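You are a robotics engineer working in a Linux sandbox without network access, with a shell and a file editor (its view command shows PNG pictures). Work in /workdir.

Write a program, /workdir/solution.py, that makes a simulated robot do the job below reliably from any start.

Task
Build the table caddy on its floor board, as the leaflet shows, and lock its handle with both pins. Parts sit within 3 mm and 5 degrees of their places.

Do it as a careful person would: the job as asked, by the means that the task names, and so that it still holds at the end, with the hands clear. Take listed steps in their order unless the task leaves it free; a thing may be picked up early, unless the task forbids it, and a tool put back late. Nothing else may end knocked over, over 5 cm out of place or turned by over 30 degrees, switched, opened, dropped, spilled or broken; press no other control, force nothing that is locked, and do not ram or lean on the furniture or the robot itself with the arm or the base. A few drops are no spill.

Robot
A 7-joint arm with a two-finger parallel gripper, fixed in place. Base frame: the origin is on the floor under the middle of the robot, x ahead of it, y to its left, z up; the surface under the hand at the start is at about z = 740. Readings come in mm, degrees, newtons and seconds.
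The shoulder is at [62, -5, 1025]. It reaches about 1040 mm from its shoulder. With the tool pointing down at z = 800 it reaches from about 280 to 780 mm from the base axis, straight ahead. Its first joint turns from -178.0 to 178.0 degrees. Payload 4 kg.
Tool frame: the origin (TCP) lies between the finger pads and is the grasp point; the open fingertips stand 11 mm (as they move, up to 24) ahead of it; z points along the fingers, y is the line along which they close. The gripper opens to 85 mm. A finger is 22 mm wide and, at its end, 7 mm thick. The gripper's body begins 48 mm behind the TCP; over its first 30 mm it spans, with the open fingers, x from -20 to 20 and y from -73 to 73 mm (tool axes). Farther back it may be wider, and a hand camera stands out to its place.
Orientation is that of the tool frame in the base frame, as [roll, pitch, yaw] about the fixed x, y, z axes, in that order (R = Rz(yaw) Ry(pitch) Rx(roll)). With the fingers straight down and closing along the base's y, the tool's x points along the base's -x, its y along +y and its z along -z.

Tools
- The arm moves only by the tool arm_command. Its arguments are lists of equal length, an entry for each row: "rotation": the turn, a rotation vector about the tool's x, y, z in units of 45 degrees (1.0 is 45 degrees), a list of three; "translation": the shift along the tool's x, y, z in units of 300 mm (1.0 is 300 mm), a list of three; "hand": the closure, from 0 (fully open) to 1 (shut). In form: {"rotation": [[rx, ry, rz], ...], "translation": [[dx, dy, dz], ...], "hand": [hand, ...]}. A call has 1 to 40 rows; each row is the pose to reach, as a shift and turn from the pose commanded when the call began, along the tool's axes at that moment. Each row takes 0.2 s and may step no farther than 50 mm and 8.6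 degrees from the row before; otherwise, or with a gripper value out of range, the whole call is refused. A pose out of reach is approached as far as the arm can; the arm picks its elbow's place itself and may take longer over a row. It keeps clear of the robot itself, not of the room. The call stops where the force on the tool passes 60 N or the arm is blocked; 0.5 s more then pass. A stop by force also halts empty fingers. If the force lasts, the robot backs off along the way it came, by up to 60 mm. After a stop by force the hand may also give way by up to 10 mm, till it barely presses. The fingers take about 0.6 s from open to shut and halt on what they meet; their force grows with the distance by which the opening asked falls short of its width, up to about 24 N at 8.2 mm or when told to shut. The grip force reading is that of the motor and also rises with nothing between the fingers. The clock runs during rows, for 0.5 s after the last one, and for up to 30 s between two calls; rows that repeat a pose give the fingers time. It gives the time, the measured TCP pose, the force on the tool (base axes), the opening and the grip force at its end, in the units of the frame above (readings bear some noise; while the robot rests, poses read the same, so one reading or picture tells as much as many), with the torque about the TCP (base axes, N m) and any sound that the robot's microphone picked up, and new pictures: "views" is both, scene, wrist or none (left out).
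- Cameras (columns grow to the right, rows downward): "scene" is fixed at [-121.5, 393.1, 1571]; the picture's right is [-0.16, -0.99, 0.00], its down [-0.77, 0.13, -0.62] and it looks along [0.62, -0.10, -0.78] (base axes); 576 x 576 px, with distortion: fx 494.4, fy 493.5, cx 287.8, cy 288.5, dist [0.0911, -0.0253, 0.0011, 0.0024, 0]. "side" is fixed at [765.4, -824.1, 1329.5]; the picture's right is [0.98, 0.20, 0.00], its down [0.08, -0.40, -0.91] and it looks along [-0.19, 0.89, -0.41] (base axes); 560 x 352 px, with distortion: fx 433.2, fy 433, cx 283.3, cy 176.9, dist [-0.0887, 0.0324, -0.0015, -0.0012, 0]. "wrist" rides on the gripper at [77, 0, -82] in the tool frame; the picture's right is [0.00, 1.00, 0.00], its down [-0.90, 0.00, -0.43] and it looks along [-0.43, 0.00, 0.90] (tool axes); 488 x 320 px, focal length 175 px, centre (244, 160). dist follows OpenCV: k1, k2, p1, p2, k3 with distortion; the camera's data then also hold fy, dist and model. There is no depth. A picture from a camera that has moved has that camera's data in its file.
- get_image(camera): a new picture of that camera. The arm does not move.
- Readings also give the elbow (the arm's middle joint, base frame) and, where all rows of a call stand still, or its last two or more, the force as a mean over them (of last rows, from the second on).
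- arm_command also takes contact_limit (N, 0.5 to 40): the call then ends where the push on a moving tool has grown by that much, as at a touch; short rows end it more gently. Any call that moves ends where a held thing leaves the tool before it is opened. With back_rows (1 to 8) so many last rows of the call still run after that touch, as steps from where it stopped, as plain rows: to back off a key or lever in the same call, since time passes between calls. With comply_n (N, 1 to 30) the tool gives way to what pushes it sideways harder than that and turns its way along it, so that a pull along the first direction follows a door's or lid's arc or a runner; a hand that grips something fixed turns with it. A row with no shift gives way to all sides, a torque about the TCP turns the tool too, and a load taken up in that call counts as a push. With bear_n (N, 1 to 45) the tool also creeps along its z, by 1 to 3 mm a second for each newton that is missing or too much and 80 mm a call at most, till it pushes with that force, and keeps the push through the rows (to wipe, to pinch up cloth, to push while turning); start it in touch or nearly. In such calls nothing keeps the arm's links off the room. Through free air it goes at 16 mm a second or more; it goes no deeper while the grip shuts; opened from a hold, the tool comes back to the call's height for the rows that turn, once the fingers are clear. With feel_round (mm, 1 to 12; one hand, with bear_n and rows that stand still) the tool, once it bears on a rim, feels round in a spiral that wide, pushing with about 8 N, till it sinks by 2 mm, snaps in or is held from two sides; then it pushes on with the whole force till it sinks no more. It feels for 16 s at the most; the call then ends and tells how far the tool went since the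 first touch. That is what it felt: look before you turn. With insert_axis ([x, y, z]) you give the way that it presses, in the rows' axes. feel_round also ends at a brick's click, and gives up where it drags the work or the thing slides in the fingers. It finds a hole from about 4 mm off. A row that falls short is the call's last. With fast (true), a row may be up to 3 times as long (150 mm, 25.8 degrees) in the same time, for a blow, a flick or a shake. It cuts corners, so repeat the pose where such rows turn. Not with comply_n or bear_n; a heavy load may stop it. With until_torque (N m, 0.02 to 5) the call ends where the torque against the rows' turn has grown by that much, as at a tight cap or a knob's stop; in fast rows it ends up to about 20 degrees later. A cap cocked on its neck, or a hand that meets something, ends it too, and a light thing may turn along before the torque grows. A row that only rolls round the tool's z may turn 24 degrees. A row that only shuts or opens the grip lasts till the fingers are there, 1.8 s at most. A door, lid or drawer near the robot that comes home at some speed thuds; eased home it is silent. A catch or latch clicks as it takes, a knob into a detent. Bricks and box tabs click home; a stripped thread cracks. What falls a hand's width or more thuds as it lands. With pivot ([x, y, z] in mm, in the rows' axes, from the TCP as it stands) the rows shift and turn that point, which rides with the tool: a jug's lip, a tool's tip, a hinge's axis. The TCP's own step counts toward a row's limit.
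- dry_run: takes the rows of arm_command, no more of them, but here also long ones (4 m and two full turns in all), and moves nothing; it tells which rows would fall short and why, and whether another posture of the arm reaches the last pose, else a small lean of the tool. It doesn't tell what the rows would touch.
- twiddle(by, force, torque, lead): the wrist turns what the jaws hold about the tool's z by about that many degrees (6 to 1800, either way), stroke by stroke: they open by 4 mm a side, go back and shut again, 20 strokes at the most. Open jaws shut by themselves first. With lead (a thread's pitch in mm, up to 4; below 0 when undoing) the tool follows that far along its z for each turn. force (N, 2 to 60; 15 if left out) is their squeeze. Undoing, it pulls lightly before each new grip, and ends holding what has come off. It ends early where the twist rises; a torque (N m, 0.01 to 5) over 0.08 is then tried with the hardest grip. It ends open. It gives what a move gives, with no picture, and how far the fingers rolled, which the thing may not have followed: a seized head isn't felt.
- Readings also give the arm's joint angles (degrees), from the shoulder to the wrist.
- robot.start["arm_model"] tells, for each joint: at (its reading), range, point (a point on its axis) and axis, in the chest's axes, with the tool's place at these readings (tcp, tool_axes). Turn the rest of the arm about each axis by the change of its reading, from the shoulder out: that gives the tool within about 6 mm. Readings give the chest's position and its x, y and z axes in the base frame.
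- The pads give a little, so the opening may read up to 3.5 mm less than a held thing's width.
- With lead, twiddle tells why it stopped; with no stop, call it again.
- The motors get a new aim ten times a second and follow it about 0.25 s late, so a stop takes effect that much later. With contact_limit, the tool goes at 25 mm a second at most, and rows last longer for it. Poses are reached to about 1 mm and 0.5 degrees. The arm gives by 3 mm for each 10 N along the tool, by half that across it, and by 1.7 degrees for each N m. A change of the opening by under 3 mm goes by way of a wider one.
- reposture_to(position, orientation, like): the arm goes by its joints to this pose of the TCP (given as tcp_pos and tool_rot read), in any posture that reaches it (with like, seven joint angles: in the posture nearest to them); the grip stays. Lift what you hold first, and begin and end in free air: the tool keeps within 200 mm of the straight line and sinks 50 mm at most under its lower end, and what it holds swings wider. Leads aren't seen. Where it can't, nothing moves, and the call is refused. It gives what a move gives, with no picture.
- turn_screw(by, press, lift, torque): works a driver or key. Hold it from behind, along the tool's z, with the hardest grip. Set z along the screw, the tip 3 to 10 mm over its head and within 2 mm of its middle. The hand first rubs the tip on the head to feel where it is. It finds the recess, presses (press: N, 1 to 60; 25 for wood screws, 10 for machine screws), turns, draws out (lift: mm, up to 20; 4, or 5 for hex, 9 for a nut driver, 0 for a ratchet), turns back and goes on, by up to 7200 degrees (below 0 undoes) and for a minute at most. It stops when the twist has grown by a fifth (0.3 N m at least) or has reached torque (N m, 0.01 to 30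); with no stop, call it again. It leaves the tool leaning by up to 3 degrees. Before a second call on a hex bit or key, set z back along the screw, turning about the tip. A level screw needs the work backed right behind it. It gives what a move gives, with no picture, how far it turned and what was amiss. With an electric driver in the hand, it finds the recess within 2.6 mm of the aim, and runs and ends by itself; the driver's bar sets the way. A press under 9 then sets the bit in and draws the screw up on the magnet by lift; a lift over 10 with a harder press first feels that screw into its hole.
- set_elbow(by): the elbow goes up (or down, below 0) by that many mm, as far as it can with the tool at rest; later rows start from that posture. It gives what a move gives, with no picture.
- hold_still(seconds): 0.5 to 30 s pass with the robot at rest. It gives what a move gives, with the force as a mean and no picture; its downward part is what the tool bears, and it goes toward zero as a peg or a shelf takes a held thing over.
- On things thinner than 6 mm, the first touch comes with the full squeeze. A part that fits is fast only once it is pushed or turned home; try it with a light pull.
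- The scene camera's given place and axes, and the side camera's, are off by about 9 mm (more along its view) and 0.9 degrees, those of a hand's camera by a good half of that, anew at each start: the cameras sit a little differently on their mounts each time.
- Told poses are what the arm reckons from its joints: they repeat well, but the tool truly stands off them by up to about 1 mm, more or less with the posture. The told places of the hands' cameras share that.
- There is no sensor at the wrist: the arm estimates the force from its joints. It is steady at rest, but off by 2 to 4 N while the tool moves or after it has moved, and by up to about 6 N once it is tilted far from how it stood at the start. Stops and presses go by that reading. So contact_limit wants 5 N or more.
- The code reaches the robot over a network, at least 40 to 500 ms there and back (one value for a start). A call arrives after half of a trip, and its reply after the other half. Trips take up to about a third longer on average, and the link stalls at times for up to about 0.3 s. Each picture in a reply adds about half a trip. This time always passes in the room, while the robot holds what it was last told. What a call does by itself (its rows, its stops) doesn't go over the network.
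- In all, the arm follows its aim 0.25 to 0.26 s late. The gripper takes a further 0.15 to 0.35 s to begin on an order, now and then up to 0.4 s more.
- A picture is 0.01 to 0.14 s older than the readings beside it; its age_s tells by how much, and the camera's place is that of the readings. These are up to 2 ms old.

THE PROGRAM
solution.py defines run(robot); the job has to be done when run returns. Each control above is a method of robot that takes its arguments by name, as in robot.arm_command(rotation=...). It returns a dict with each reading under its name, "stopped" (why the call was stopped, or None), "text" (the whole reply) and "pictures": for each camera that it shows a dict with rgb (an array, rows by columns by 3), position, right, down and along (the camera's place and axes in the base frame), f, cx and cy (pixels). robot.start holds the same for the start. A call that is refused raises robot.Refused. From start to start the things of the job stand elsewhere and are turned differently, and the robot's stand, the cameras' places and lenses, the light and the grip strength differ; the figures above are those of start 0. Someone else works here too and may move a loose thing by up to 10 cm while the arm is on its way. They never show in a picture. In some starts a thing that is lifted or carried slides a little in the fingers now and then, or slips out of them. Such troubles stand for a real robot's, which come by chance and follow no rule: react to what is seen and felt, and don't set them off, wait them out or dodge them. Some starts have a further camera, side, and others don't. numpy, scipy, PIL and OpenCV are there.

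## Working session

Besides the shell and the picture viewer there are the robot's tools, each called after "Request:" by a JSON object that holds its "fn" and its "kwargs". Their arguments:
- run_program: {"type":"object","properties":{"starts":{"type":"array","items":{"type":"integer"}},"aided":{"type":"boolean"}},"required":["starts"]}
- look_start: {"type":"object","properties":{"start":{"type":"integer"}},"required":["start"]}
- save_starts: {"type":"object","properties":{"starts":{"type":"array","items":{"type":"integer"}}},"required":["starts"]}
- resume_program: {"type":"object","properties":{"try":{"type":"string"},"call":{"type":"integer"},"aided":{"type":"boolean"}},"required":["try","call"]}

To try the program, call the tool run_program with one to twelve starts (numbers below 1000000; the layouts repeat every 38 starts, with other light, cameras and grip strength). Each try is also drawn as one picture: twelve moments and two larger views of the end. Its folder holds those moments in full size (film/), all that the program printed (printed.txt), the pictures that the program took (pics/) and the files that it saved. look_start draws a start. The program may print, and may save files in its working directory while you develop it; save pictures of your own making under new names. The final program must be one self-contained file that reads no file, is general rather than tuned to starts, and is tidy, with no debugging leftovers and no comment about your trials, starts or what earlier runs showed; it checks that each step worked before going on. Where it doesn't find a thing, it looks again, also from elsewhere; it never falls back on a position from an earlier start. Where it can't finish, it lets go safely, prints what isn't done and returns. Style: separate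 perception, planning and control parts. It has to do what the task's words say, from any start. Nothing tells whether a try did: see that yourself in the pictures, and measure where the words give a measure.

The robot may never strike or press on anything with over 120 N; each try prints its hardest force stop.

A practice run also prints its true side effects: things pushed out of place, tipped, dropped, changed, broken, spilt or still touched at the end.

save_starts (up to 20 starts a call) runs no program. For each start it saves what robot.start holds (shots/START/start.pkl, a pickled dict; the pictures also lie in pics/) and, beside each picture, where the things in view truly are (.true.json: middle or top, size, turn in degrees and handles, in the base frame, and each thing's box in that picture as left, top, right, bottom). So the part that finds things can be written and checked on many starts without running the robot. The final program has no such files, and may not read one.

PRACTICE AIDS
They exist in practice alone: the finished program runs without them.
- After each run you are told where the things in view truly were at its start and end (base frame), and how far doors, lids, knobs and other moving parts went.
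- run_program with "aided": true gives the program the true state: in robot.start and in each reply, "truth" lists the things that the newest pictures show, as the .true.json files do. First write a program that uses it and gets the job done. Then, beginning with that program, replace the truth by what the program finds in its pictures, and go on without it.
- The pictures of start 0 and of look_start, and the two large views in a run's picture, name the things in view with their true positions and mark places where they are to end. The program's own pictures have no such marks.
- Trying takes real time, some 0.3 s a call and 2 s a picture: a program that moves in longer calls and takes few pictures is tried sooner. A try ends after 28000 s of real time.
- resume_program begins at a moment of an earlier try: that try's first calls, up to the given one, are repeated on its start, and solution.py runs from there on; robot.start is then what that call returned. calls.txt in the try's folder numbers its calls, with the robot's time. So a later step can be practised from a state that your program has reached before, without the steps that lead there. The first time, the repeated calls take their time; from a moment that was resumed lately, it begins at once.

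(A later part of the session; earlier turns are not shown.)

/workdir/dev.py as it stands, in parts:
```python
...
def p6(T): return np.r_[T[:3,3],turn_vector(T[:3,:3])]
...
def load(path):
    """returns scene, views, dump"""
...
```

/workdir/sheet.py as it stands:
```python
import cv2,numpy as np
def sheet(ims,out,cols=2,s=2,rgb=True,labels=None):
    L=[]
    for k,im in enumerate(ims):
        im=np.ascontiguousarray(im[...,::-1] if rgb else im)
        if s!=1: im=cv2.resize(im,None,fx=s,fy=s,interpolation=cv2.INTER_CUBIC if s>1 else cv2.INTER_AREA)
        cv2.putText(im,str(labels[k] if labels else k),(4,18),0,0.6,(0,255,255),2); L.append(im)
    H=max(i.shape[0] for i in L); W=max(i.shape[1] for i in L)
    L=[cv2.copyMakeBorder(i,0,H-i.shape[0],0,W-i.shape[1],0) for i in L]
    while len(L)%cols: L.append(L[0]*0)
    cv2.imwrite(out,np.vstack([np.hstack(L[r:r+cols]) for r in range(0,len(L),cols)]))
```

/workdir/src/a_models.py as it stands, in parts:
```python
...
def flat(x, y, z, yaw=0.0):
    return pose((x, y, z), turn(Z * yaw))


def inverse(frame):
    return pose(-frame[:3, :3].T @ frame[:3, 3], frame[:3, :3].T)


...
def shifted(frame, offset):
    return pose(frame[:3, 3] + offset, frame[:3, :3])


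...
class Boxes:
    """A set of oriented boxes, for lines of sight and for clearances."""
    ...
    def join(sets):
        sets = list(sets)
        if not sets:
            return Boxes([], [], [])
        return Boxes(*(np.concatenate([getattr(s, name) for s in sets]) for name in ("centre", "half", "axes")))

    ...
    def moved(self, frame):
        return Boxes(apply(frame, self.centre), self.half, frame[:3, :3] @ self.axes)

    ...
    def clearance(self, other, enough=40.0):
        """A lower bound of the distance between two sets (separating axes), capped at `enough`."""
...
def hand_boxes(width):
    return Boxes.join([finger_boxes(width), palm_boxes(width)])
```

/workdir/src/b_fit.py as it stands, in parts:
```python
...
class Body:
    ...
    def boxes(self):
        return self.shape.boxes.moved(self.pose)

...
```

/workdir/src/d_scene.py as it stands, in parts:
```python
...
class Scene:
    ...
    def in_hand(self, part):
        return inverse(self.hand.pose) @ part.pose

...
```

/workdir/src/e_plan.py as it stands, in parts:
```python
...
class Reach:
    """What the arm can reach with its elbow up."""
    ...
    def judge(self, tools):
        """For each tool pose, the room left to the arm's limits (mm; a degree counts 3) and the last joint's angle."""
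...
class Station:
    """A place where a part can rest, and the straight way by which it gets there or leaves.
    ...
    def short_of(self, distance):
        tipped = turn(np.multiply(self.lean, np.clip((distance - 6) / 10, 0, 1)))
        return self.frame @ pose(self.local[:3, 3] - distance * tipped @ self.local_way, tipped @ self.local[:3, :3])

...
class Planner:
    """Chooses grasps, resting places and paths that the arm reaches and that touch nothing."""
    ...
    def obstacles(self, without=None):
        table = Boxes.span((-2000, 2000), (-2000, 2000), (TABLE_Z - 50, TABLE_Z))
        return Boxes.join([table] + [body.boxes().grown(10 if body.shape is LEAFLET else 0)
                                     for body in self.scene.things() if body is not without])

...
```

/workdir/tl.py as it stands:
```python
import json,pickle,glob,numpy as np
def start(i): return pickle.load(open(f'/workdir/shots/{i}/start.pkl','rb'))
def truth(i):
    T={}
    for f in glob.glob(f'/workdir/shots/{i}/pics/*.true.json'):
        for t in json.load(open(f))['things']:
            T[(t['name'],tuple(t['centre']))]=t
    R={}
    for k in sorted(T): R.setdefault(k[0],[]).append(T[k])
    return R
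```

Request:
{"fn": "run_program", "kwargs": {"starts": [0,24,2], "aided": true}}

```text
start 0: the program ran to its end; ended at 613 s after 421 calls; force stops 0; side effects: none; picture: runs/009_start0/film.png
truly, at the start (base frame, mm): caddy floor middle [510.0, 331.0, 748.0], turned 70.0 degrees; end board middle [244.0, 601.0, 845.0], turned 51.0 degrees; side rail middle [692.0, 91.0, 767.0], turned 37.0 degrees; end board middle [295.0, 560.0, 845.0], turned 51.0 degrees; side rail middle [727.0, 45.0, 767.0], turned 37.0 degrees; short divider middle [186.0, 480.0, 767.0], turned -39.0 degrees; handle bar middle [686.0, 148.0, 757.0], turned -144.0 degrees; locking pin middle [280.0, 438.0, 779.0], turned -39.0 degrees; locking pin middle [330.0, 500.0, 779.0], turned -39.0 degrees; caddy leaflet middle [683.0, 514.0, 873.0], turned -45.0 degrees; parts board middle [683.0, 103.0, 750.0], turned -53.0 degrees; parts board middle [263.0, 528.0, 757.0], turned -39.0 degrees
truly, at the end (base frame, mm): caddy floor middle [511.0, 332.0, 748.0], turned 70.0 degrees; end board middle [478.0, 243.0, 834.0], turned -20.0 degrees; side rail middle [471.0, 346.0, 798.0], turned -110.0 degrees; end board middle [543.0, 421.0, 834.0], turned -20.0 degrees; side rail middle [550.0, 317.0, 798.0], turned 70.0 degrees; short divider middle [511.0, 332.0, 798.0], turned -20.0 degrees; handle bar middle [511.0, 333.0, 901.0], turned 70.0 degrees; locking pin middle [280.0, 437.0, 779.0], turned -38.0 degrees; locking pin middle [455.0, 511.0, 748.0], turned -111.0 degrees; caddy leaflet middle [683.0, 514.0, 873.0], turned -45.0 degrees; parts board middle [263.0, 528.0, 757.0], turned -39.0 degrees
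Stopped: no free way for the arm. Not fitted: the handle bar, both pins.
troubles: ['276:the pin 2 has slid in the fingers', '285:the pin 2 has slid in the fingers', '289:the pin 2 has slid in the fingers', '293:the pin 2 has slid in the fingers', '295:the arm did not get through (None)', '299:the pin 2 has slid in the fingers', '303:the pin 2 has slid in the fingers', '311:the pin 2 has slid in the fingers', '315:the pin 2 has slid in the fingers', '323:the pin 2 has slid in the fingers', '331:the pin 2 has slid in the fingers', '403:the pin 2 has slid in the fingers', '404:no free way for the arm', '405:no free way for the arm', '406:no free way for the arm', '407:no free way for the arm', '408:no free way for the arm', '409:no free way for the arm', '410:no free way for the arm', '411:no free way for the arm', '412:no free way for the arm', '413:no free way for the arm', '414:no free way for the arm', '415:no free way for the arm', '416:no free way for the arm', '417:no free way for the arm', '417:no free way for the arm', '420:the pin 2 is not where it was'] t 612.9

start 24: the program ran to its end; ended at 208 s after 129 calls; force stops 0; side effects: none; picture: runs/009_start24/film.png
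truly, at the start (base frame, mm): caddy floor middle [427.0, 460.0, 748.0], turned 42.0 degrees; end board middle [195.0, 652.0, 845.0], turned 43.0 degrees; side rail middle [666.0, 195.0, 767.0], turned 32.0 degrees; end board middle [240.0, 605.0, 845.0], turned 43.0 degrees; side rail middle [697.0, 146.0, 767.0], turned 32.0 degrees; short divider middle [121.0, 541.0, 767.0], turned -47.0 degrees; handle bar middle [545.0, 278.0, 756.0], turned -112.0 degrees; locking pin middle [208.0, 485.0, 779.0], turned -47.0 degrees; locking pin middle [266.0, 540.0, 779.0], turned -47.0 degrees; parts board middle [204.0, 577.0, 757.0], turned -47.0 degrees
truly, at the end (base frame, mm): caddy floor middle [428.0, 460.0, 748.0], turned 42.0 degrees; end board middle [498.0, 524.0, 834.0], turned -47.0 degrees; side rail middle [627.0, 253.0, 767.0], turned 45.0 degrees; end board middle [357.0, 397.0, 834.0], turned -48.0 degrees; side rail middle [697.0, 146.0, 767.0], turned 32.0 degrees; short divider middle [121.0, 541.0, 767.0], turned -47.0 degrees; handle bar middle [545.0, 278.0, 756.0], turned -112.0 degrees; locking pin middle [208.0, 485.0, 779.0], turned -47.0 degrees; locking pin middle [266.0, 540.0, 779.0], turned -47.0 degrees; parts board middle [659.0, 208.0, 750.0], turned -58.0 degrees; caddy leaflet middle [649.0, 616.0, 873.0], turned -44.0 degrees
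Stopped: no free way for the arm. Not fitted: both side rails, the divider, the handle bar, both pins.
troubles: ['49:the end board 1 has slid in the fingers', '53:the end board 1 has slid in the fingers', '113:no free way for the arm', '113:no free way for the arm', '113:no free way for the arm', '113:no free way for the arm', '113:no free way for the arm', '113:no free way for the arm', '113:no free way for the arm', '113:no free way for the arm', '113:no free way for the arm', '113:no free way for the arm', '113:no free way for the arm', '113:no free way for the arm', '113:no free way for the arm', '113:no free way for the arm', '113:no free way for the arm', '113:no free way for the arm', '113:no free way for the arm', '113:no free way for the arm', '113:no free way for the arm', '113:no free way for the arm', '113:no free way for the arm', '113:no free way for the arm', '113:no free way for the arm', '113:no free way for the arm'] t 208.2

start 2: the program ran to its end; ended at 232 s after 121 calls; force stops 0; side effects: none; picture: runs/009_start2/film.png
truly, at the start (base frame, mm): caddy floor middle [434.0, 400.0, 748.0], turned 29.0 degrees; end board middle [220.0, 629.0, 845.0], turned 40.0 degrees; side rail middle [595.0, 145.0, 767.0], turned 42.0 degrees; end board middle [262.0, 579.0, 845.0], turned 40.0 degrees; side rail middle [633.0, 102.0, 767.0], turned 42.0 degrees; short divider middle [140.0, 522.0, 767.0], turned -50.0 degrees; handle bar middle [516.0, 156.0, 757.0], turned 60.0 degrees; locking pin middle [224.0, 462.0, 779.0], turned -50.0 degrees; locking pin middle [285.0, 514.0, 779.0], turned -50.0 degrees; parts board middle [585.0, 156.0, 750.0], turned -48.0 degrees; parts board middle [224.0, 554.0, 757.0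], turned -50.0 degrees
truly, at the end (base frame, mm): caddy floor middle [435.0, 400.0, 748.0], turned 29.0 degrees; end board middle [352.0, 354.0, 834.0], turned 119.0 degrees; side rail middle [479.0, 273.0, 758.0], turned 45.0 degrees; end board middle [518.0, 447.0, 834.0], turned -60.0 degrees; side rail middle [633.0, 102.0, 767.0], turned 42.0 degrees; short divider middle [140.0, 522.0, 767.0], turned -50.0 degrees; handle bar middle [516.0, 156.0, 757.0], turned 60.0 degrees; locking pin middle [224.0, 462.0, 779.0], turned -50.0 degrees; locking pin middle [285.0, 514.0, 779.0], turned -50.0 degrees; parts board middle [585.0, 156.0, 750.0], turned -48.0 degrees; caddy leaflet middle [652.0, 550.0, 873.0], turned -44.0 degrees
Stopped: no free way for the arm. Not fitted: both side rails, the divider, the handle bar, both pins.
troubles: ['74:the end board 2 has slid in the fingers', '105:no free way for the arm', '105:no free way for the arm', '105:no free way for the arm', '105:no free way for the arm', '105:no free way for the arm', '105:no free way for the arm', '105:no free way for the arm', '105:no free way for the arm', '105:no free way for the arm', '105:no free way for the arm', '105:no free way for the arm', '105:no free way for the arm', '105:no free way for the arm', '105:no free way for the arm', '105:no free way for the arm', '105:no free way for the arm', '105:no free way for the arm', '105:no free way for the arm', '105:no free way for the arm', '105:no free way for the arm', '105:no free way for the arm', '105:no free way for the arm', '105:no free way for the arm', '105:no free way for the arm', '105:no free way for the arm'] t 231.5
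```

```bash
cd /workdir; cat > lg.sh <<'EOF'
#!/bin/bash
# lg.sh run [from] [to]
awk -v a=${2:-0} -v b=${3:-99999} '{n=substr($0,2,index($0,"]")-2); split(n,x," "); if (substr($0,1,1)!="[" || (x[1]>=a && x[1]<=b)) print}' runs/$1/log.txt | grep -v "arm_command.*w [0-9.]* *$" | sed 's/  */ /g; s/\[ /[/g' | uniq | cut -c1-170
EOF
chmod +x lg.sh; ./lg.sh 009_start0 255 300; echo; ./lg.sh 009_start24 40 140; echo; ./lg.sh 009_start2 66 140
```

```text
[260 397] follow_up handle bar True moved [-0.2 0.09 -0.09 0.18 0.04 -0.19] barx -0.6 wr0.95/98 sc0.96/80 err [-0.7 -1.1 -0.2] tilt 0
[260 397] TAKE pin 2 w8 tip[-4. 0. 20.] tilt0
[265 404] follow_up pin 2 True moved [-1.14 -0.54 0.24 -0.3 -0.09 -0.04] barx -0.6 wr1.00/22 sc1.00/8 err [-0.8 -1.4 -0.3] tilt 0
[272 417] taken w 7.6 [58.3 44. -6.2 75.6 5.1 61. -13.7]
[272 417] PUT handle bar [-106. 0. 8. 0. 0. 90.] w8 tip[-4. 0. 20.] tilt0
[276 425] hold pin 2 True grip [-2.78 0.47 5.59 -0.15 1.62 0.1 ] wr0.77/18 sc0.73/11 err [-3.6 0.4 -5.3] tilt 5
[276 425] TROUBLE the pin 2 has slid in the fingers
[276 425] PUT handle bar [-106. 0. 8. -0. -0. -90.] w8 tip[-2. 1. 25.] tilt2
[281 433] hold pin 2 True grip [-4.31 -0.13 7.43 0.33 1.75 -0.05] wr0.86/18 sc0.91/11 err [3.8 -2.6 -7.7] tilt 6
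[281 433] follow_up handle bar True moved [-0.1 -0.1 -0.46 0.4 0.05 0.1 ] barx -0.4 wr0.99/90 sc0.94/75 err [-0.7 -0.9 -0.7] tilt 0
[285 438] hold pin 2 True grip [2.63 -0.49 -0.76 0.52 2.26 -0.13] wr0.73/26 sc0.92/12 err [-3.1 1. 0.5] tilt 6
[285 438] TROUBLE the pin 2 has slid in the fingers
[285 438] PUT end kit [70. 20. 26. 0. 0. 90.] w8 tip[-8. -1. 19.] tilt3
[289 449] hold pin 2 True grip [-2.2 0.01 4.41 0.02 0.31 -0.06] wr0.95/19 sc0.00/0 err [-1.8 -2.7 -3.7] tilt 2
[289 449] TROUBLE the pin 2 has slid in the fingers
[289 449] PUT handle bar [-106. 0. 8. -0. -0. -90.] w8 tip[-2. 0. 24.] tilt1
[293 457] hold pin 2 True grip [3.26 -0.51 14.33 0.21 -0. -0.16] wr0.75/20 sc0.67/15 err [-2.1 -0.8 -14. ] tilt 5
[293 457] TROUBLE the pin 2 has slid in the fingers
[293 457] PUT handle bar [-106. 0. 8. 0. 0. 90.] w8 tip[-8. -1. 34.] tilt0
[295 464] TROUBLE the arm did not get through (None)
[295 464] PUT handle bar [-106. 0. 8. 0. 0. 90.] w8 tip[-8. -1. 34.] tilt0
[299 472] hold pin 2 True grip [3.78 -0.1 21.94 0.16 -7.44 -0.12] wr0.59/18 sc0.80/15 err [-3.3 -0.2 -22.4] tilt 5
[299 472] TROUBLE the pin 2 has slid in the fingers
[299 472] PUT handle bar [-106. 0. 8. 0. 0. 90.] w8 tip[-8. -0. 41.] tilt8

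[45 84] taken w 40.0 [63.6 43.7 -6.2 61.7 -9.8 68.5 68.6]
[45 84] PUT floor board [95. 0. 0. -0. -0. -90.] w40 tip[0. 3. 123.] tilt15
[49 91] hold end board 1 True grip [-1.15 0.25 5.18 -0.19 0.48 0.03] wr0.86/92 sc0.96/69 err [1. -0.2 -2. ] tilt 0
[49 91] TROUBLE the end board 1 has slid in the fingers
[49 91] PUT floor board [-95. 0. 0. -0. -0. -90.] w40 tip[-0. 3. 129.] tilt14
[53 96] hold end board 1 True grip [-2.51 0.47 11.33 -0.14 0.02 0.07] wr0.98/93 sc0.93/73 err [0.4 0.1 -1.4] tilt 1
[53 96] TROUBLE the end board 1 has slid in the fingers
[53 96] PUT floor board [-95. 0. 0. -0. -0. -90.] w40 tip[-0. 3. 135.] tilt15
[57 99] hold end board 1 True grip [-2.61 0.61 11.86 -0.06 -0.01 0.08] wr0.98/91 sc0.95/73 err [0.7 -0.8 -2.2] tilt 1
[57 99] follow_up floor board True moved [0.13 0.02 0.3 -0.02 -0.03 -0.04] wr0.99/118 sc1.00/134 err [1.6 0.2 -0.9] tilt 0
[61 103] hold end board 1 True grip [-2.52 0.43 11.92 0.06 0.06 0.09] wr0.93/91 sc0.98/73 err [0.8 -0.9 -1.7] tilt 0
[61 103] follow_up floor board True moved [0.37 0.03 -0.4 -0.02 -0.02 0.02] wr0.95/121 sc1.00/134 err [1.9 0.5 -1.3] tilt 0
[66 111] pushed: short -1.2 off [-0.54 0.13 -1.17 0.15 0.12 0.15] [70.7 24.7 21.6 105.8 -10.7 36.7 -1.9]
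[71 117] follow_up end board 1 True moved [-0.12 0.11 -0.23 0.06 -0.03 0.04] wr0.85/62 sc0.97/75 err [1.5 -0.3 -1.7] tilt 0
[71 117] TAKE end board 2 w40 tip[0. 3. 123.] tilt15
[76 125] follow_up end board 2 True moved [0.25 0.01 -0.44 0.11 0.07 -0.1 ] wr0.95/60 sc1.00/83 err [1.4 -0.1 -2.2] tilt 0
[83 139] taken w 40.0 [69.6 48.5 -5.6 52.5 -9.1 71.7 62.7]
[83 139] PUT floor board [95. 0. 0. -0. -0. -90.] w40 tip[0. 3. 123.] tilt15
[87 145] hold end board 2 True grip [0.9 0.46 -0. 0.36 0.16 0.4 ] wr0.98/95 sc0.93/68 err [0.8 -0.4 -1.8] tilt 0
[87 145] follow_up floor board True moved [-0.67 0.37 -0.42 -0.05 -0.01 -0.14] wr0.95/41 sc1.00/118 err [0.2 0.4 -1.9] tilt 0
[91 149] hold end board 2 True grip [0.78 0.57 -0.19 0.31 0.12 0.45] wr0.98/93 sc0.99/68 err [0.9 -0.2 -1.5] tilt 0
[91 149] follow_up floor board True moved [-0.83 -0.35 -0.01 -0.03 0.04 0.19] wr0.92/51 sc1.00/114 err [-0.2 -0.4 -1.9] tilt 0
[96 157] pushed: short 0.4 off [0.01 -0.28 0.36 -0.29 0.16 0.24] [60.6 48.2 20.6 63.7 -16.3 56.3 1.9]
[101 163] follow_up end board 2 True moved [0.4 0.64 0.27 -0.04 0.07 0.2 ] wr0.92/64 sc0.95/78 err [0.8 -0.2 -1.9] tilt 0
[101 163] TAKE side rail 1 w8 tip[-20. 0. -8.] tilt0
[106 172] follow_up side rail 1 True moved [-0.09 0.28 -0.4 0.33 -0.05 -0.07] wr0.93/149 sc0.98/82 err [1.6 0.6 -0.8] tilt 0
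[113 184] taken w 8.0 [27.3 54.5 22.2 63.8 -19.7 65.2 26.5]
[113 184] PUT floor board [0. 42. 42. 0. 0. 0.] w8 tip[-20. 0. -8.] tilt0
[113 184] TROUBLE no free way for the arm
[113 184] PUT floor board [0. 42. 42. 0. 0. 0.] w8 tip[-20. 0. -8.] tilt0
[113 184] TROUBLE no free way for the arm
[113 184] PUT floor board [0. 42. 42. 0. 0. 0.] w8 tip[-20. 0. -8.] tilt0
[113 184] TROUBLE no free way for the arm
[113 184] PUT floor board [0. 42. 42. 0. 0. 0.] w8 tip[-20. 0. -8.] tilt0
[113 184] TROUBLE no free way for the arm
[113 184] PUT floor board [0. 42. 42. 0. 0. 0.] w8 tip[-20. 0. -8.] tilt0
[113 184] TROUBLE no free way for the arm
[113 184] PUT floor board [0. 42. 42. 0. 0. 0.] w8 tip[-20. 0. -8.] tilt0
[113 184] TROUBLE no free way for the arm
[113 184] PUT floor board [0. 42. 42. 0. 0. 0.] w8 tip[-20. 0. -8.] tilt0
[113 184] TROUBLE no free way for the arm
[113 184] PUT floor board [0. 42. 42. 0. 0. 0.] w8 tip[-20. 0. -8.] tilt0
[113 184] TROUBLE no free way for the arm
[113 184] PUT floor board [0. 42. 42. 0. 0. 0.] w8 tip[-20. 0. -8.] tilt0
[113 184] TROUBLE no free way for the arm
[113 184] PUT floor board [0. 42. 42. 0. 0. 0.] w8 tip[-20. 0. -8.] tilt0
[113 184] TROUBLE no free way for the arm
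[113 184] PUT floor board [0. 42. 42. 0. 0. 0.] w8 tip[-20. 0. -8.] tilt0
[113 184] TROUBLE no free way for the arm
[113 184] PUT floor board [0. 42. 42. 0. 0. 0.] w8 tip[-20. 0. -8.] tilt0
[113 184] TROUBLE no free way for the arm
[113 184] PUT floor board [0. 42. 42. 0. 0. 0.] w8 tip[-20. 0. -8.] tilt0
[113 184] TROUBLE no free way for the arm
[113 184] PUT floor board [0. 42. 42. 0. 0. 0.] w8 tip[-20. 0. -8.] tilt0
[113 184] TROUBLE no free way for the arm
[113 184] PUT floor board [0. 42. 42. 0. 0. 0.] w8 tip[-20. 0. -8.] tilt0
[113 184] TROUBLE no free way for the arm
[113 184] PUT floor board [0. 42. 42. 0. 0. 0.] w8 tip[-20. 0. -8.] tilt0
[113 184] TROUBLE no free way for the arm
[113 184] PUT floor board [0. 42. 42. 0. 0. 0.] w8 tip[-20. 0. -8.] tilt0
[113 184] TROUBLE no free way for the arm
[113 184] PUT floor board [0. 42. 42. 0. 0. 0.] w8 tip[-20. 0. -8.] tilt0
[113 184] TROUBLE no free way for the arm
[113 184] PUT floor board [0. 42. 42. 0. 0. 0.] w8 tip[-20. 0. -8.] tilt0
[113 184] TROUBLE no free way for the arm
[113 184] PUT floor board [0. 42. 42. 0. 0. 0.] w8 tip[-20. 0. -8.] tilt0
[113 184] TROUBLE no free way for the arm
[113 184] PUT floor board [0. 42. 42. 0. 0. 0.] w8 tip[-20. 0. -8.] tilt0
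[113 184] TROUBLE no free way for the arm
[113 184] PUT floor board [0. 42. 42. 0. 0. 0.] w8 tip[-20. 0. -8.] tilt0
[113 184] TROUBLE no free way for the arm
[113 184] PUT floor board [0. 42. 42. 0. 0. 0.] w8 tip[-20. 0. -8.] tilt0
[113 184] TROUBLE no free way for the arm
[113 184] PUT floor board [0. 42. 42. 0. 0. 0.] w8 tip[-20. 0. -8.] tilt0
[113 184] TROUBLE no free way for the arm
[113 184] PUT None [626.5 252.38 766.13 0. 0. 45. ] w8 tip[-20. 0. -8.] tilt0
[117 192] hold side rail 1 True grip [-0.52 0.4 -0.79 0.09 0.13 -0.01] wr0.98/118 sc0.98/68 err [1. -0.3 -0.2] tilt 0
[121 196] hold side rail 1 True grip [-0.21 0.41 -1.27 0.16 0.05 -0.14] wr1.00/117 sc0.98/66 err [1.2 -0.4 -0.2] tilt 0
[123 199] pushed: short 1.1 off [1.42 -0.59 1.08 -0.14 -0.15 -0.26] [32.1 55.2 17.9 70. -17.2 57.3 32.5]
[128 205] follow_up side rail 1 True moved [0.98 -0.96 0.64 0.51 0.01 -0.25] wr0.98/153 sc0.99/87 err [0.9 -0.6 -0.2] tilt 0
[129 208] cpu 28.59915665

[70 140] taken w 12.1 [68.4 54.9 -23.8 40.4 19.1 87.6 136.8]
[70 140] PUT floor board [95. 0. 0. 0. 0. 90.] w12 tip[0. 0. 118.] tilt0
[74 148] hold end board 2 True grip [-0.59 -0.24 7.14 -0.1 -0.22 -0.3 ] wr0.88/88 sc0.97/62 err [0.3 -0.5 1.1] tilt 0
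[74 148] TROUBLE the end board 2 has slid in the fingers
[74 148] PUT floor board [95. 0. 0. -0. -0. -90.] w12 tip[-1. 0. 125.] tilt0
[79 157] hold end board 2 True grip [0.04 0.13 7.19 0.1 -0.19 -0.27] wr0.96/69 sc0.98/60 err [0.1 -0.5 0. ] tilt 0
[79 157] follow_up floor board True moved [-1.07 -0.95 -0.58 0. 0. 0.08] wr1.00/102 sc1.00/96 err [0.4 0.1 -0.6] tilt 0
[83 162] hold end board 2 True grip [-0.06 0.3 7. 0.07 -0.06 -0.23] wr0.94/68 sc0.94/64 err [-0.2 -0.6 0.5] tilt 0
[83 162] follow_up floor board True moved [0.01 0.14 -0.08 0.01 0.02 0.01] wr0.98/115 sc0.99/94 err [0.4 -0. -0.7] tilt 0
[88 172] arm_command 7 [353. 353.4 906. ] F [-1.3 1. 1.1] w 12.1 stopped in row 7: the force on the tool changed by as much as was aske 
[88 172] pushed: short 1.5 off [0.35 0.08 1.53 0.12 0.15 0.12] [76.7 32.4 40.1 97.1 -23.2 59.4 -89.4]
[93 178] follow_up end board 2 True moved [0.24 0.64 0.55 0.06 0.1 -0.09] wr1.00/68 sc0.96/66 err [0.1 -1. -0.5] tilt 0
[93 178] TAKE side rail 1 w8 tip[-20. 0. -8.] tilt0
[98 190] follow_up side rail 1 True moved [-0.36 0.6 0.29 -0.16 -0.01 -0.04] wr0.98/219 sc0.86/64 err [-0.3 -0.8 0.1] tilt 0
[105 204] taken w 7.9 [24.4 44. 17.9 85.9 -15.8 52.2 40. ]
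[105 204] PUT floor board [0. -42. 42. 0. 0. 180.] w8 tip[-20. 0. -8.] tilt0
[105 204] TROUBLE no free way for the arm
[105 204] PUT floor board [0. -42. 42. 0. 0. 180.] w8 tip[-20. 0. -8.] tilt0
[105 204] TROUBLE no free way for the arm
[105 204] PUT floor board [0. -42. 42. 0. 0. 180.] w8 tip[-20. 0. -8.] tilt0
[105 204] TROUBLE no free way for the arm
[105 204] PUT floor board [0. -42. 42. 0. 0. 180.] w8 tip[-20. 0. -8.] tilt0
[105 204] TROUBLE no free way for the arm
[105 204] PUT floor board [0. -42. 42. 0. 0. 180.] w8 tip[-20. 0. -8.] tilt0
[105 204] TROUBLE no free way for the arm
[105 204] PUT floor board [0. -42. 42. 0. 0. 180.] w8 tip[-20. 0. -8.] tilt0
[105 204] TROUBLE no free way for the arm
[105 204] PUT floor board [0. -42. 42. 0. 0. 180.] w8 tip[-20. 0. -8.] tilt0
[105 204] TROUBLE no free way for the arm
[105 204] PUT floor board [0. -42. 42. 0. 0. 180.] w8 tip[-20. 0. -8.] tilt0
[105 204] TROUBLE no free way for the arm
[105 204] PUT floor board [0. -42. 42. 0. 0. 180.] w8 tip[-20. 0. -8.] tilt0
[105 204] TROUBLE no free way for the arm
[105 204] PUT floor board [0. -42. 42. 0. 0. 180.] w8 tip[-20. 0. -8.] tilt0
[105 204] TROUBLE no free way for the arm
[105 204] PUT floor board [0. -42. 42. 0. 0. 180.] w8 tip[-20. 0. -8.] tilt0
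[105 204] TROUBLE no free way for the arm
[105 204] PUT floor board [0. -42. 42. 0. 0. 180.] w8 tip[-20. 0. -8.] tilt0
[105 204] TROUBLE no free way for the arm
[105 204] PUT floor board [0. -42. 42. 0. 0. 180.] w8 tip[-20. 0. -8.] tilt0
[105 204] TROUBLE no free way for the arm
[105 204] PUT floor board [0. -42. 42. 0. 0. 180.] w8 tip[-20. 0. -8.] tilt0
[105 204] TROUBLE no free way for the arm
[105 204] PUT floor board [0. -42. 42. 0. 0. 180.] w8 tip[-20. 0. -8.] tilt0
[105 204] TROUBLE no free way for the arm
[105 204] PUT floor board [0. -42. 42. 0. 0. 180.] w8 tip[-20. 0. -8.] tilt0
[105 204] TROUBLE no free way for the arm
[105 204] PUT floor board [0. -42. 42. 0. 0. 180.] w8 tip[-20. 0. -8.] tilt0
[105 204] TROUBLE no free way for the arm
[105 204] PUT floor board [0. -42. 42. 0. 0. 180.] w8 tip[-20. 0. -8.] tilt0
[105 204] TROUBLE no free way for the arm
[105 204] PUT floor board [0. -42. 42. 0. 0. 180.] w8 tip[-20. 0. -8.] tilt0
[105 204] TROUBLE no free way for the arm
[105 204] PUT floor board [0. -42. 42. 0. 0. 180.] w8 tip[-20. 0. -8.] tilt0
[105 204] TROUBLE no free way for the arm
[105 204] PUT floor board [0. -42. 42. 0. 0. 180.] w8 tip[-20. 0. -8.] tilt0
[105 204] TROUBLE no free way for the arm
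[105 204] PUT floor board [0. -42. 42. 0. 0. 180.] w8 tip[-20. 0. -8.] tilt0
[105 204] TROUBLE no free way for the arm
[105 204] PUT floor board [0. -42. 42. 0. 0. 180.] w8 tip[-20. 0. -8.] tilt0
[105 204] TROUBLE no free way for the arm
[105 204] PUT floor board [0. -42. 42. 0. 0. 180.] w8 tip[-20. 0. -8.] tilt0
[105 204] TROUBLE no free way for the arm
[105 204] PUT floor board [0. -42. 42. 0. 0. 180.] w8 tip[-20. 0. -8.] tilt0
[105 204] TROUBLE no free way for the arm
[105 204] PUT None [479.44 272.42 758. 0. 0. 45. ] w8 tip[-20. 0. -8.] tilt0
[109 212] hold side rail 1 True grip [0.07 0.37 -0.38 -0.21 -0.11 -0.14] wr0.97/156 sc0.99/74 err [0.2 -0.5 0. ] tilt 0
[113 217] hold side rail 1 True grip [0.18 0.45 -1.28 -0.36 0.11 -0.21] wr1.00/157 sc0.95/73 err [0. -0.6 1.2] tilt 0
[115 222] arm_command 4 [464.7 259.1 774.6] F [-0.7 0.9 1.7] w 7.9 stopped in row 4: the force on the tool changed by as much as was aske 
[115 222] pushed: short 1.4 off [0.38 0.45 1.42 -0.26 -0.03 -0.09] [42.6 43.5 15.9 99.7 -17.7 39.1 27.6]
[120 228] follow_up side rail 1 True moved [-0.04 0.51 0.49 -0.23 -0.02 -0.13] wr0.98/218 sc0.88/77 err [0. -0.2 0.5] tilt 0
[121 232] cpu 27.201701442999997
```

View /workdir/runs/009_start0/o276_hold.jpg

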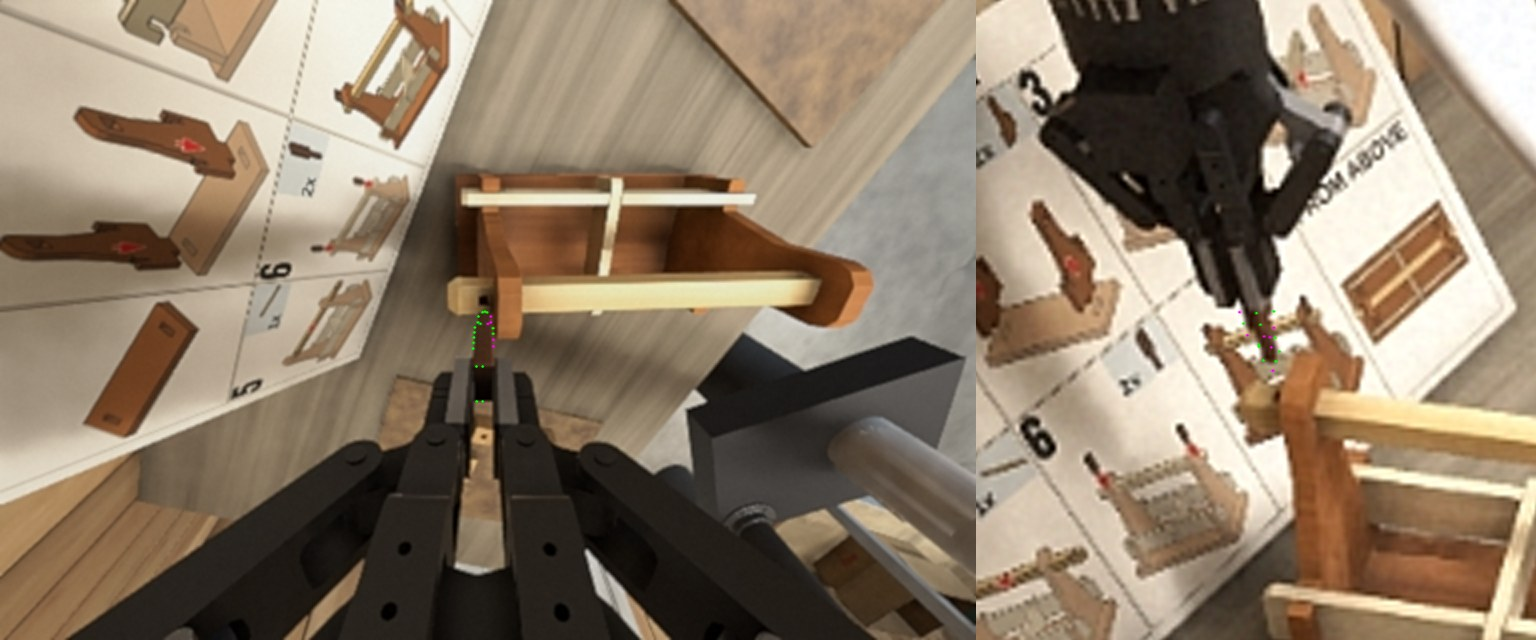

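```bash
cd /workdir && cat > t13.py <<'EOF'
exec(open('dev.py').read())
for run,f0,f1,st in (('009_start24','d106_up','d117_hold',24),('009_start2','d098_up','d109_hold',2)):
    sc0,_,_=load(f'runs/{run}/{f0}.pkl'); sc,views,d=load(f'runs/{run}/{f1}.pkl')
    P=Planner(sc,Reach(start(st))); part=sc.parts['side rail 1']
    s0=shifted(sc0.parts['side rail 1'].pose,40*Z)@inverse(sc.in_hand(part))
    S=Station(flat(0,42,42) if st==24 else flat(0,-42,42,180),sc.floor,depth=36)
    g=S.short_of(S.run)@inverse(sc.in_hand(part))
    obst=P.obstacles(part); moving=Boxes.join([hand_boxes(8),part.shape.boxes.moved(sc.in_hand(part))])
    print(p6(s0),p6(g),[moving.moved(t).clearance(obst) for t in (s0,g)],P.reach.judge(np.array([s0,g])))
    print([round(moving.moved(shifted(g,h*Z)).clearance(obst),1) for h in range(0,200,20)])
    print([round(moving.moved(shifted(s0,h*Z)).clearance(obst),1) for h in range(0,200,20)])
EOF
python t13.py
```

```text
[ 651.44  185.19  823.52 -173.02  -49.47    0.26] [385.78 478.04 871.14 167.74  64.86  -0.1 ] [np.float64(28.390374194513697), np.float64(9.756092630928851)] (array([ 90.3 , 120.53]), array([ 14.59, -13.54]))
[np.float64(9.8), np.float64(14.3), np.float64(17.7), np.float64(17.7), np.float64(17.6), np.float64(21.1), np.float64(31.0), 40.0, 40.0, 40.0]
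[np.float64(28.4), 40.0, 40.0, 40.0, 40.0, 40.0, 40.0, 40.0, 40.0, 40.0]
[ 580.49  130.57  823.32 -168.03  -64.36   -0.45] [ 396.56  426.21  872.27 -173.98  -45.81   -0.54] [np.float64(26.233321359239937), np.float64(9.757384749687045)] (array([ 98.78, 120.96]), array([ 27.97, -22.36]))
[np.float64(9.8), np.float64(14.3), np.float64(17.8), np.float64(17.8), np.float64(17.8), np.float64(21.3), np.float64(31.0), 40.0, 40.0, 40.0]
[np.float64(26.2), 40.0, 40.0, 40.0, 40.0, 40.0, 40.0, 40.0, 40.0, 40.0]
```

```bash
cd /workdir && sed -n 286,300p runs/009_start0/calls.txt | cut -c1-260; ./lg.sh 009_start0 300 404 | grep -v PUT | head -50; ./lg.sh 009_start0 180 260
```

```text
286 447.7 s arm_command
287 448.8 s hold_still
288 448.9 s get_image
289 449.1 s get_image
290 455.8 s arm_command
291 456.9 s hold_still
292 457.0 s get_image
293 457.3 s get_image
294 462.8 s arm_command
295 464.2 s arm_command
296 471.3 s arm_command
297 472.4 s hold_still
298 472.6 s get_image
299 472.8 s get_image
300 474.8 s arm_command
[303 476] hold pin 2 True grip [3.45 0.42 28.02 -0. -14.23 -0.07] wr0.81/16 sc0.79/16 err [-5.6 -2.1 -28.8] tilt 10
[303 476] TROUBLE the pin 2 has slid in the fingers
[307 479] hold pin 2 True grip [3.45 0.64 27.44 -0.01 -13.89 -0.05] wr0.81/16 sc0.65/1 err [-2. -2.6 -28.4] tilt 15
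[307 479] follow_up handle bar True moved [-0.05 -0.28 -0.42 -1.15 0.05 -0.03] barx -1.0 wr1.00/81 sc0.70/10 err [-1. -0.8 -1.1] tilt 0
[311 482] hold pin 2 True grip [7.88 0.96 21.52 -0.09 -15.89 -0.03] wr0.75/16 sc0.00/1 err [-0.1 -2.9 -21.9] tilt 14
[311 482] TROUBLE the pin 2 has slid in the fingers
[315 485] hold pin 2 True grip [8.58 1.05 18.59 -0.05 -11.89 -0.01] wr0.75/16 sc0.00/0 err [2.4 -3.6 -18.6] tilt 16
[315 485] TROUBLE the pin 2 has slid in the fingers
[319 488] hold pin 2 True grip [8.55 2.02 17.51 -0.53 -8.45 0.11] wr0.69/21 sc0.78/9 err [3.2 -5. -16.5] tilt 12
[319 488] follow_up handle bar True moved [0.56 -0.21 0.15 -0.76 0.11 -0.03] barx -0.4 wr0.96/84 sc0.79/15 err [-1.3 -1.3 -0.9] tilt 0
[323 491] hold pin 2 True grip [13.18 1.55 10.52 -0.31 -13.69 0.06] wr0.67/18 sc1.00/10 err [2.8 -3.8 -9.7] tilt 8
[323 491] TROUBLE the pin 2 has slid in the fingers
[327 494] hold pin 2 True grip [12.27 1.4 15.26 -0.25 -17.52 0.09] wr0.73/15 sc0.71/7 err [0.3 -2.8 -15. ] tilt 13
[327 494] follow_up handle bar True moved [0.24 0.28 -0.01 -0.09 -0.04 0.02] barx -0.6 wr0.98/86 sc0.72/11 err [-1.2 -1.6 -1. ] tilt 0
[331 498] hold pin 2 True grip [9.4 1.22 19.37 -0.2 -16.5 0.07] wr0.86/14 sc0.00/0 err [1.2 -3.1 -18.7] tilt 17
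[331 498] TROUBLE the pin 2 has slid in the fingers
[335 501] hold pin 2 True grip [9.22 1.12 19.38 -0.18 -15.9 0.06] wr0.69/16 sc0.00/0 err [0.4 -3.5 -19.5] tilt 16
[335 501] follow_up handle bar True moved [-0.01 -0.13 -0.26 -0.33 0.05 0.06] barx -0.6 wr1.00/80 sc0.57/7 err [-1.3 -1.5 -1.2] tilt 0
[339 504] hold pin 2 True grip [9.05 0.98 19.51 -0.15 -15.75 0.05] wr0.75/16 sc0.00/0 err [0.6 -2.5 -19.5] tilt 15
[339 504] follow_up handle bar True moved [-1.07 -0.06 0.35 -0.35 -0.01 -0.1 ] barx -1.4 wr1.00/85 sc0.50/4 err [-1. -0.5 -0.9] tilt 0
[346 514] arm_command 5 [532.5 438.5 973.5] F [-1.4 0.9 1.3] w 7.6 stopped in row 5: the force on the tool changed by as much as was aske 
[346 514] pushed: short 4.5 off [0.76 0.33 4.49 -0.11 -0.39 -0.04] [72.4 57. 70.1 53.4 -43.1 85.4 -43. ]
[350 518] hold pin 2 True grip [9.07 1.11 19.78 -0.22 -16.21 0.08] wr0.80/15 sc0.00/0 err [0.4 -2.6 -19.7] tilt 14
[350 518] follow_up handle bar True moved [-0.37 0. -0.4 -0.93 -0.01 0.15] barx -1.7 wr1.00/83 sc0.86/7 err [-0.9 -0.2 -1.3] tilt 0
[354 520] hold pin 2 True grip [8.98 1.09 19.89 -0.18 -16.3 0.09] wr0.93/14 sc0.00/0 err [-0. -2.4 -20.4] tilt 14
[354 520] follow_up handle bar True moved [0.18 0.02 -0.05 -0.58 -0.05 0.01] barx -1.6 wr1.00/85 sc0.89/9 err [-0.9 -0.3 -1.3] tilt 0
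[361 531] arm_command 5 [533.9 437.6 973.8] F [-2.4 1.4 1.3] w 7.6 stopped in row 5: the force on the tool changed by as much as was aske 
[361 531] pushed: short 4.7 off [0.77 -0.19 4.67 0. -0.25 0.08] [71. 56.3 67.9 52.6 -42.3 85.7 -43. ]
[365 534] hold pin 2 True grip [8.84 1.31 20.17 -0.31 -16.25 0.12] wr0.76/17 sc0.80/7 err [-0.4 -2.5 -20.6] tilt 13
[365 534] follow_up handle bar True moved [0.09 -0.39 -0.41 -0.7 0.06 -0.01] barx -1.4 wr0.99/82 sc0.78/9 err [-1.3 -0.3 -1.7] tilt 0
[369 537] hold pin 2 True grip [8.92 1.28 20.33 -0.34 -16.38 0.14] wr0.75/16 sc0.77/11 err [-1. -3. -20.6] tilt 13
[369 537] follow_up handle bar True moved [0.39 0.31 -0. -0.41 0.02 0.1 ] barx -1.5 wr0.99/82 sc0.78/9 err [-1.2 -0.8 -1.7] tilt 0
[376 548] arm_command 5 [535.9 437. 974.1] F [-1.3 -1. 1.8] w 7.6 stopped in row 5: the force on the tool changed by as much as was aske 
[376 548] pushed: short 4.5 off [1.45 0.26 4.54 -0.14 0.02 0.05] [69.3 55.9 65.7 51.4 -41.7 86.3 -43.1]
[380 551] hold pin 2 True grip [8.79 1.15 20.39 -0.35 -16.17 0.13] wr0.80/15 sc0.58/11 err [-1.2 -2.5 -20.4] tilt 12
[380 551] follow_up handle bar True moved [-0.73 -0.3 0.01 -0.51 0.01 -0.12] barx -1.9 wr1.00/85 sc0.87/10 err [-1.2 0. -1.7] tilt 0
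[384 554] hold pin 2 True grip [8.97 1.24 20.59 -0.44 -16.16 0.15] wr0.76/17 sc0.80/12 err [-0.9 -3.1 -20.7] tilt 12
[384 554] follow_up handle bar True moved [0.15 0.43 -0.34 -0.72 0.01 -0.07] barx -1.8 wr0.86/83 sc0.89/12 err [-0.9 -0.2 -2.1] tilt 0
[388 557] hold pin 2 True grip [9.76 1.01 15.63 -0.38 -14.81 0.11] wr0.75/16 sc0.82/11 err [0.2 -2.1 -15.2] tilt 11
[388 557] follow_up handle bar True moved [0.18 -0.78 0.43 -0.24 -0. 0.04] barx -1.6 wr0.93/82 sc0.75/16 err [-1.6 -0.2 -1.6] tilt 0
[392 560] hold pin 2 True grip [9.71 1.22 15.33 -0.39 -14.66 0.12] wr0.71/14 sc0.82/12 err [-0.2 -2.5 -15.2] tilt 10
[392 560] follow_up handle bar True moved [0.06 0.17 -0.53 0.93 0.01 -0.01] barx -1.4 wr0.99/86 sc0.74/19 err [-1.5 -0.2 -2.1] tilt 0
[399 570] arm_command 5 [534.5 437.9 974.3] F [-0.6 0.5 2. ] w 7.6 stopped in row 4: the force on the tool changed by as much as was aske 
[399 570] pushed: short 9.5 off [-1.32 0.45 9.5 -0.02 -0.35 0.06] [67.4 55.4 63.1 49.8 -41.2 87.6 -44. ]
[403 573] hold pin 2 True grip [9.67 1.29 14.95 -0.47 -14.52 0.17] wr0.73/15 sc0.82/11 err [-0.1 -3.1 -14.9] tilt 10
[403 573] TROUBLE the pin 2 has slid in the fingers
[403 573] TAKE handle bar w16 tip[-22. 0. -10.] tilt5
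[404 576] arm_command 3 [541.4 443.8 995.2] F [0.4 -0.4 -0.2] w 37.0 ['heard: thud']
[404 576] TROUBLE no free way for the arm
[404 576] TAKE handle bar w16 tip[-22. 0. -10.] tilt5
[184 282] follow_up divider True moved [0.17 0.24 -0.01 -0.2 0.01 -0.02] wr1.00/78 sc1.00/25 err [0.1 -0.7 -0.2] tilt 0
[184 282] TAKE handle bar w16 tip[56. 0. -7.] tilt2
[189 292] follow_up handle bar True moved [-0.9 -0.05 0.63 0.24 0.07 -0.1 ] wr1.00/91 sc0.98/58 err [-0.7 -1.2 0.1] tilt 0
[196 304] taken w 15.8 [15.4 67.3 -1.3 37.7 3.2 74.7 20.2]
[197 311] ENTER [92. 0. 145. 0. 0. 0.] w16 tip[56. 0. -7.] tilt0
[200 312] hold handle bar True grip [1.61 0.28 1.12 0. 0.51 0.19] wr0.98/49 sc0.96/85 err [0.1 -0.1 -0.9] tilt 1
[200 312] follow_up floor board True moved [-0.46 -0.66 -0.22 0.04 0.02 0.02] wr0.00/0 sc0.95/85 err [-0.6 -0.3 -0.5] tilt 0
[204 316] hold handle bar True grip [1.4 0.28 1.32 0.09 0.51 0.1 ] wr1.00/50 sc0.95/84 err [-0.2 0.3 -1.3] tilt 1
[204 316] follow_up floor board True moved [-0.32 -0.37 -0.11 0.03 0.01 0.01] wr0.00/0 sc0.96/85 err [-0.8 0.2 -0.6] tilt 0
[212 324] follow_up floor board True moved [0.55 0.6 -0.09 0.03 -0.01 -0.02] wr0.00/0 sc0.94/85 err [-0.4 -0.5 -0.7] tilt 0
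[220 337] follow_up handle bar True moved [-0.63 0.48 -0.43 0.23 0.02 0.09] barx 91.2 wr1.00/81 sc0.99/89 err [-0.7 -0.5 -1. ] tilt 0
[220 337] TAKE handle bar w16 tip[-38. 0. -10.] tilt0
[226 348] follow_up handle bar True moved [0.71 0.44 -0.01 -0.18 0.11 0.02] barx 91.6 wr0.96/89 sc0.98/89 err [-0.5 -1.3 -1. ] tilt 0
[232 358] taken w 15.8 [26.7 35. -9.8 83.4 6. 62.2 32.6]
[232 358] ENTER [0. 0. 145. 0. 0. 0.] w16 tip[-38. 0. -10.] tilt0
[235 359] hold handle bar True grip [0.27 0.05 -0.13 -0.05 -0.09 -0.25] wr0.87/56 sc0.97/80 err [-0.6 -1.1 -1. ] tilt 0
[235 359] follow_up floor board True moved [-0.14 -0.01 0.44 0.01 0.04 0.05] wr0.11/9 sc0.94/85 err [-0.2 -0.8 -0.4] tilt 0
[239 364] hold handle bar True grip [0.44 0.02 0.34 -0.1 -0.04 -0.19] wr0.91/64 sc0.98/81 err [-0.1 -0.7 -0.6] tilt 1
[239 364] follow_up floor board True moved [-0.09 -0.08 -0.18 -0.04 -0.03 0. ] wr0.00/0 sc0.94/85 err [-0.2 -0.7 -0.6] tilt 0
[247 372] follow_up floor board True moved [-0.49 -0.15 0.21 -0.03 -0.06 -0.03] wr0.00/0 sc0.96/85 err [-0.2 -0.2 -0.4] tilt 0
[251 376] follow_up floor board True moved [-0.6 -0.1 0.27 0.02 -0.1 -0.07] wr0.58/17 sc0.94/84 err [-0.1 0.4 -0.1] tilt 0
[260 397] follow_up handle bar True moved [-0.2 0.09 -0.09 0.18 0.04 -0.19] barx -0.6 wr0.95/98 sc0.96/80 err [-0.7 -1.1 -0.2] tilt 0
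[260 397] TAKE pin 2 w8 tip[-4. 0. 20.] tilt0
```

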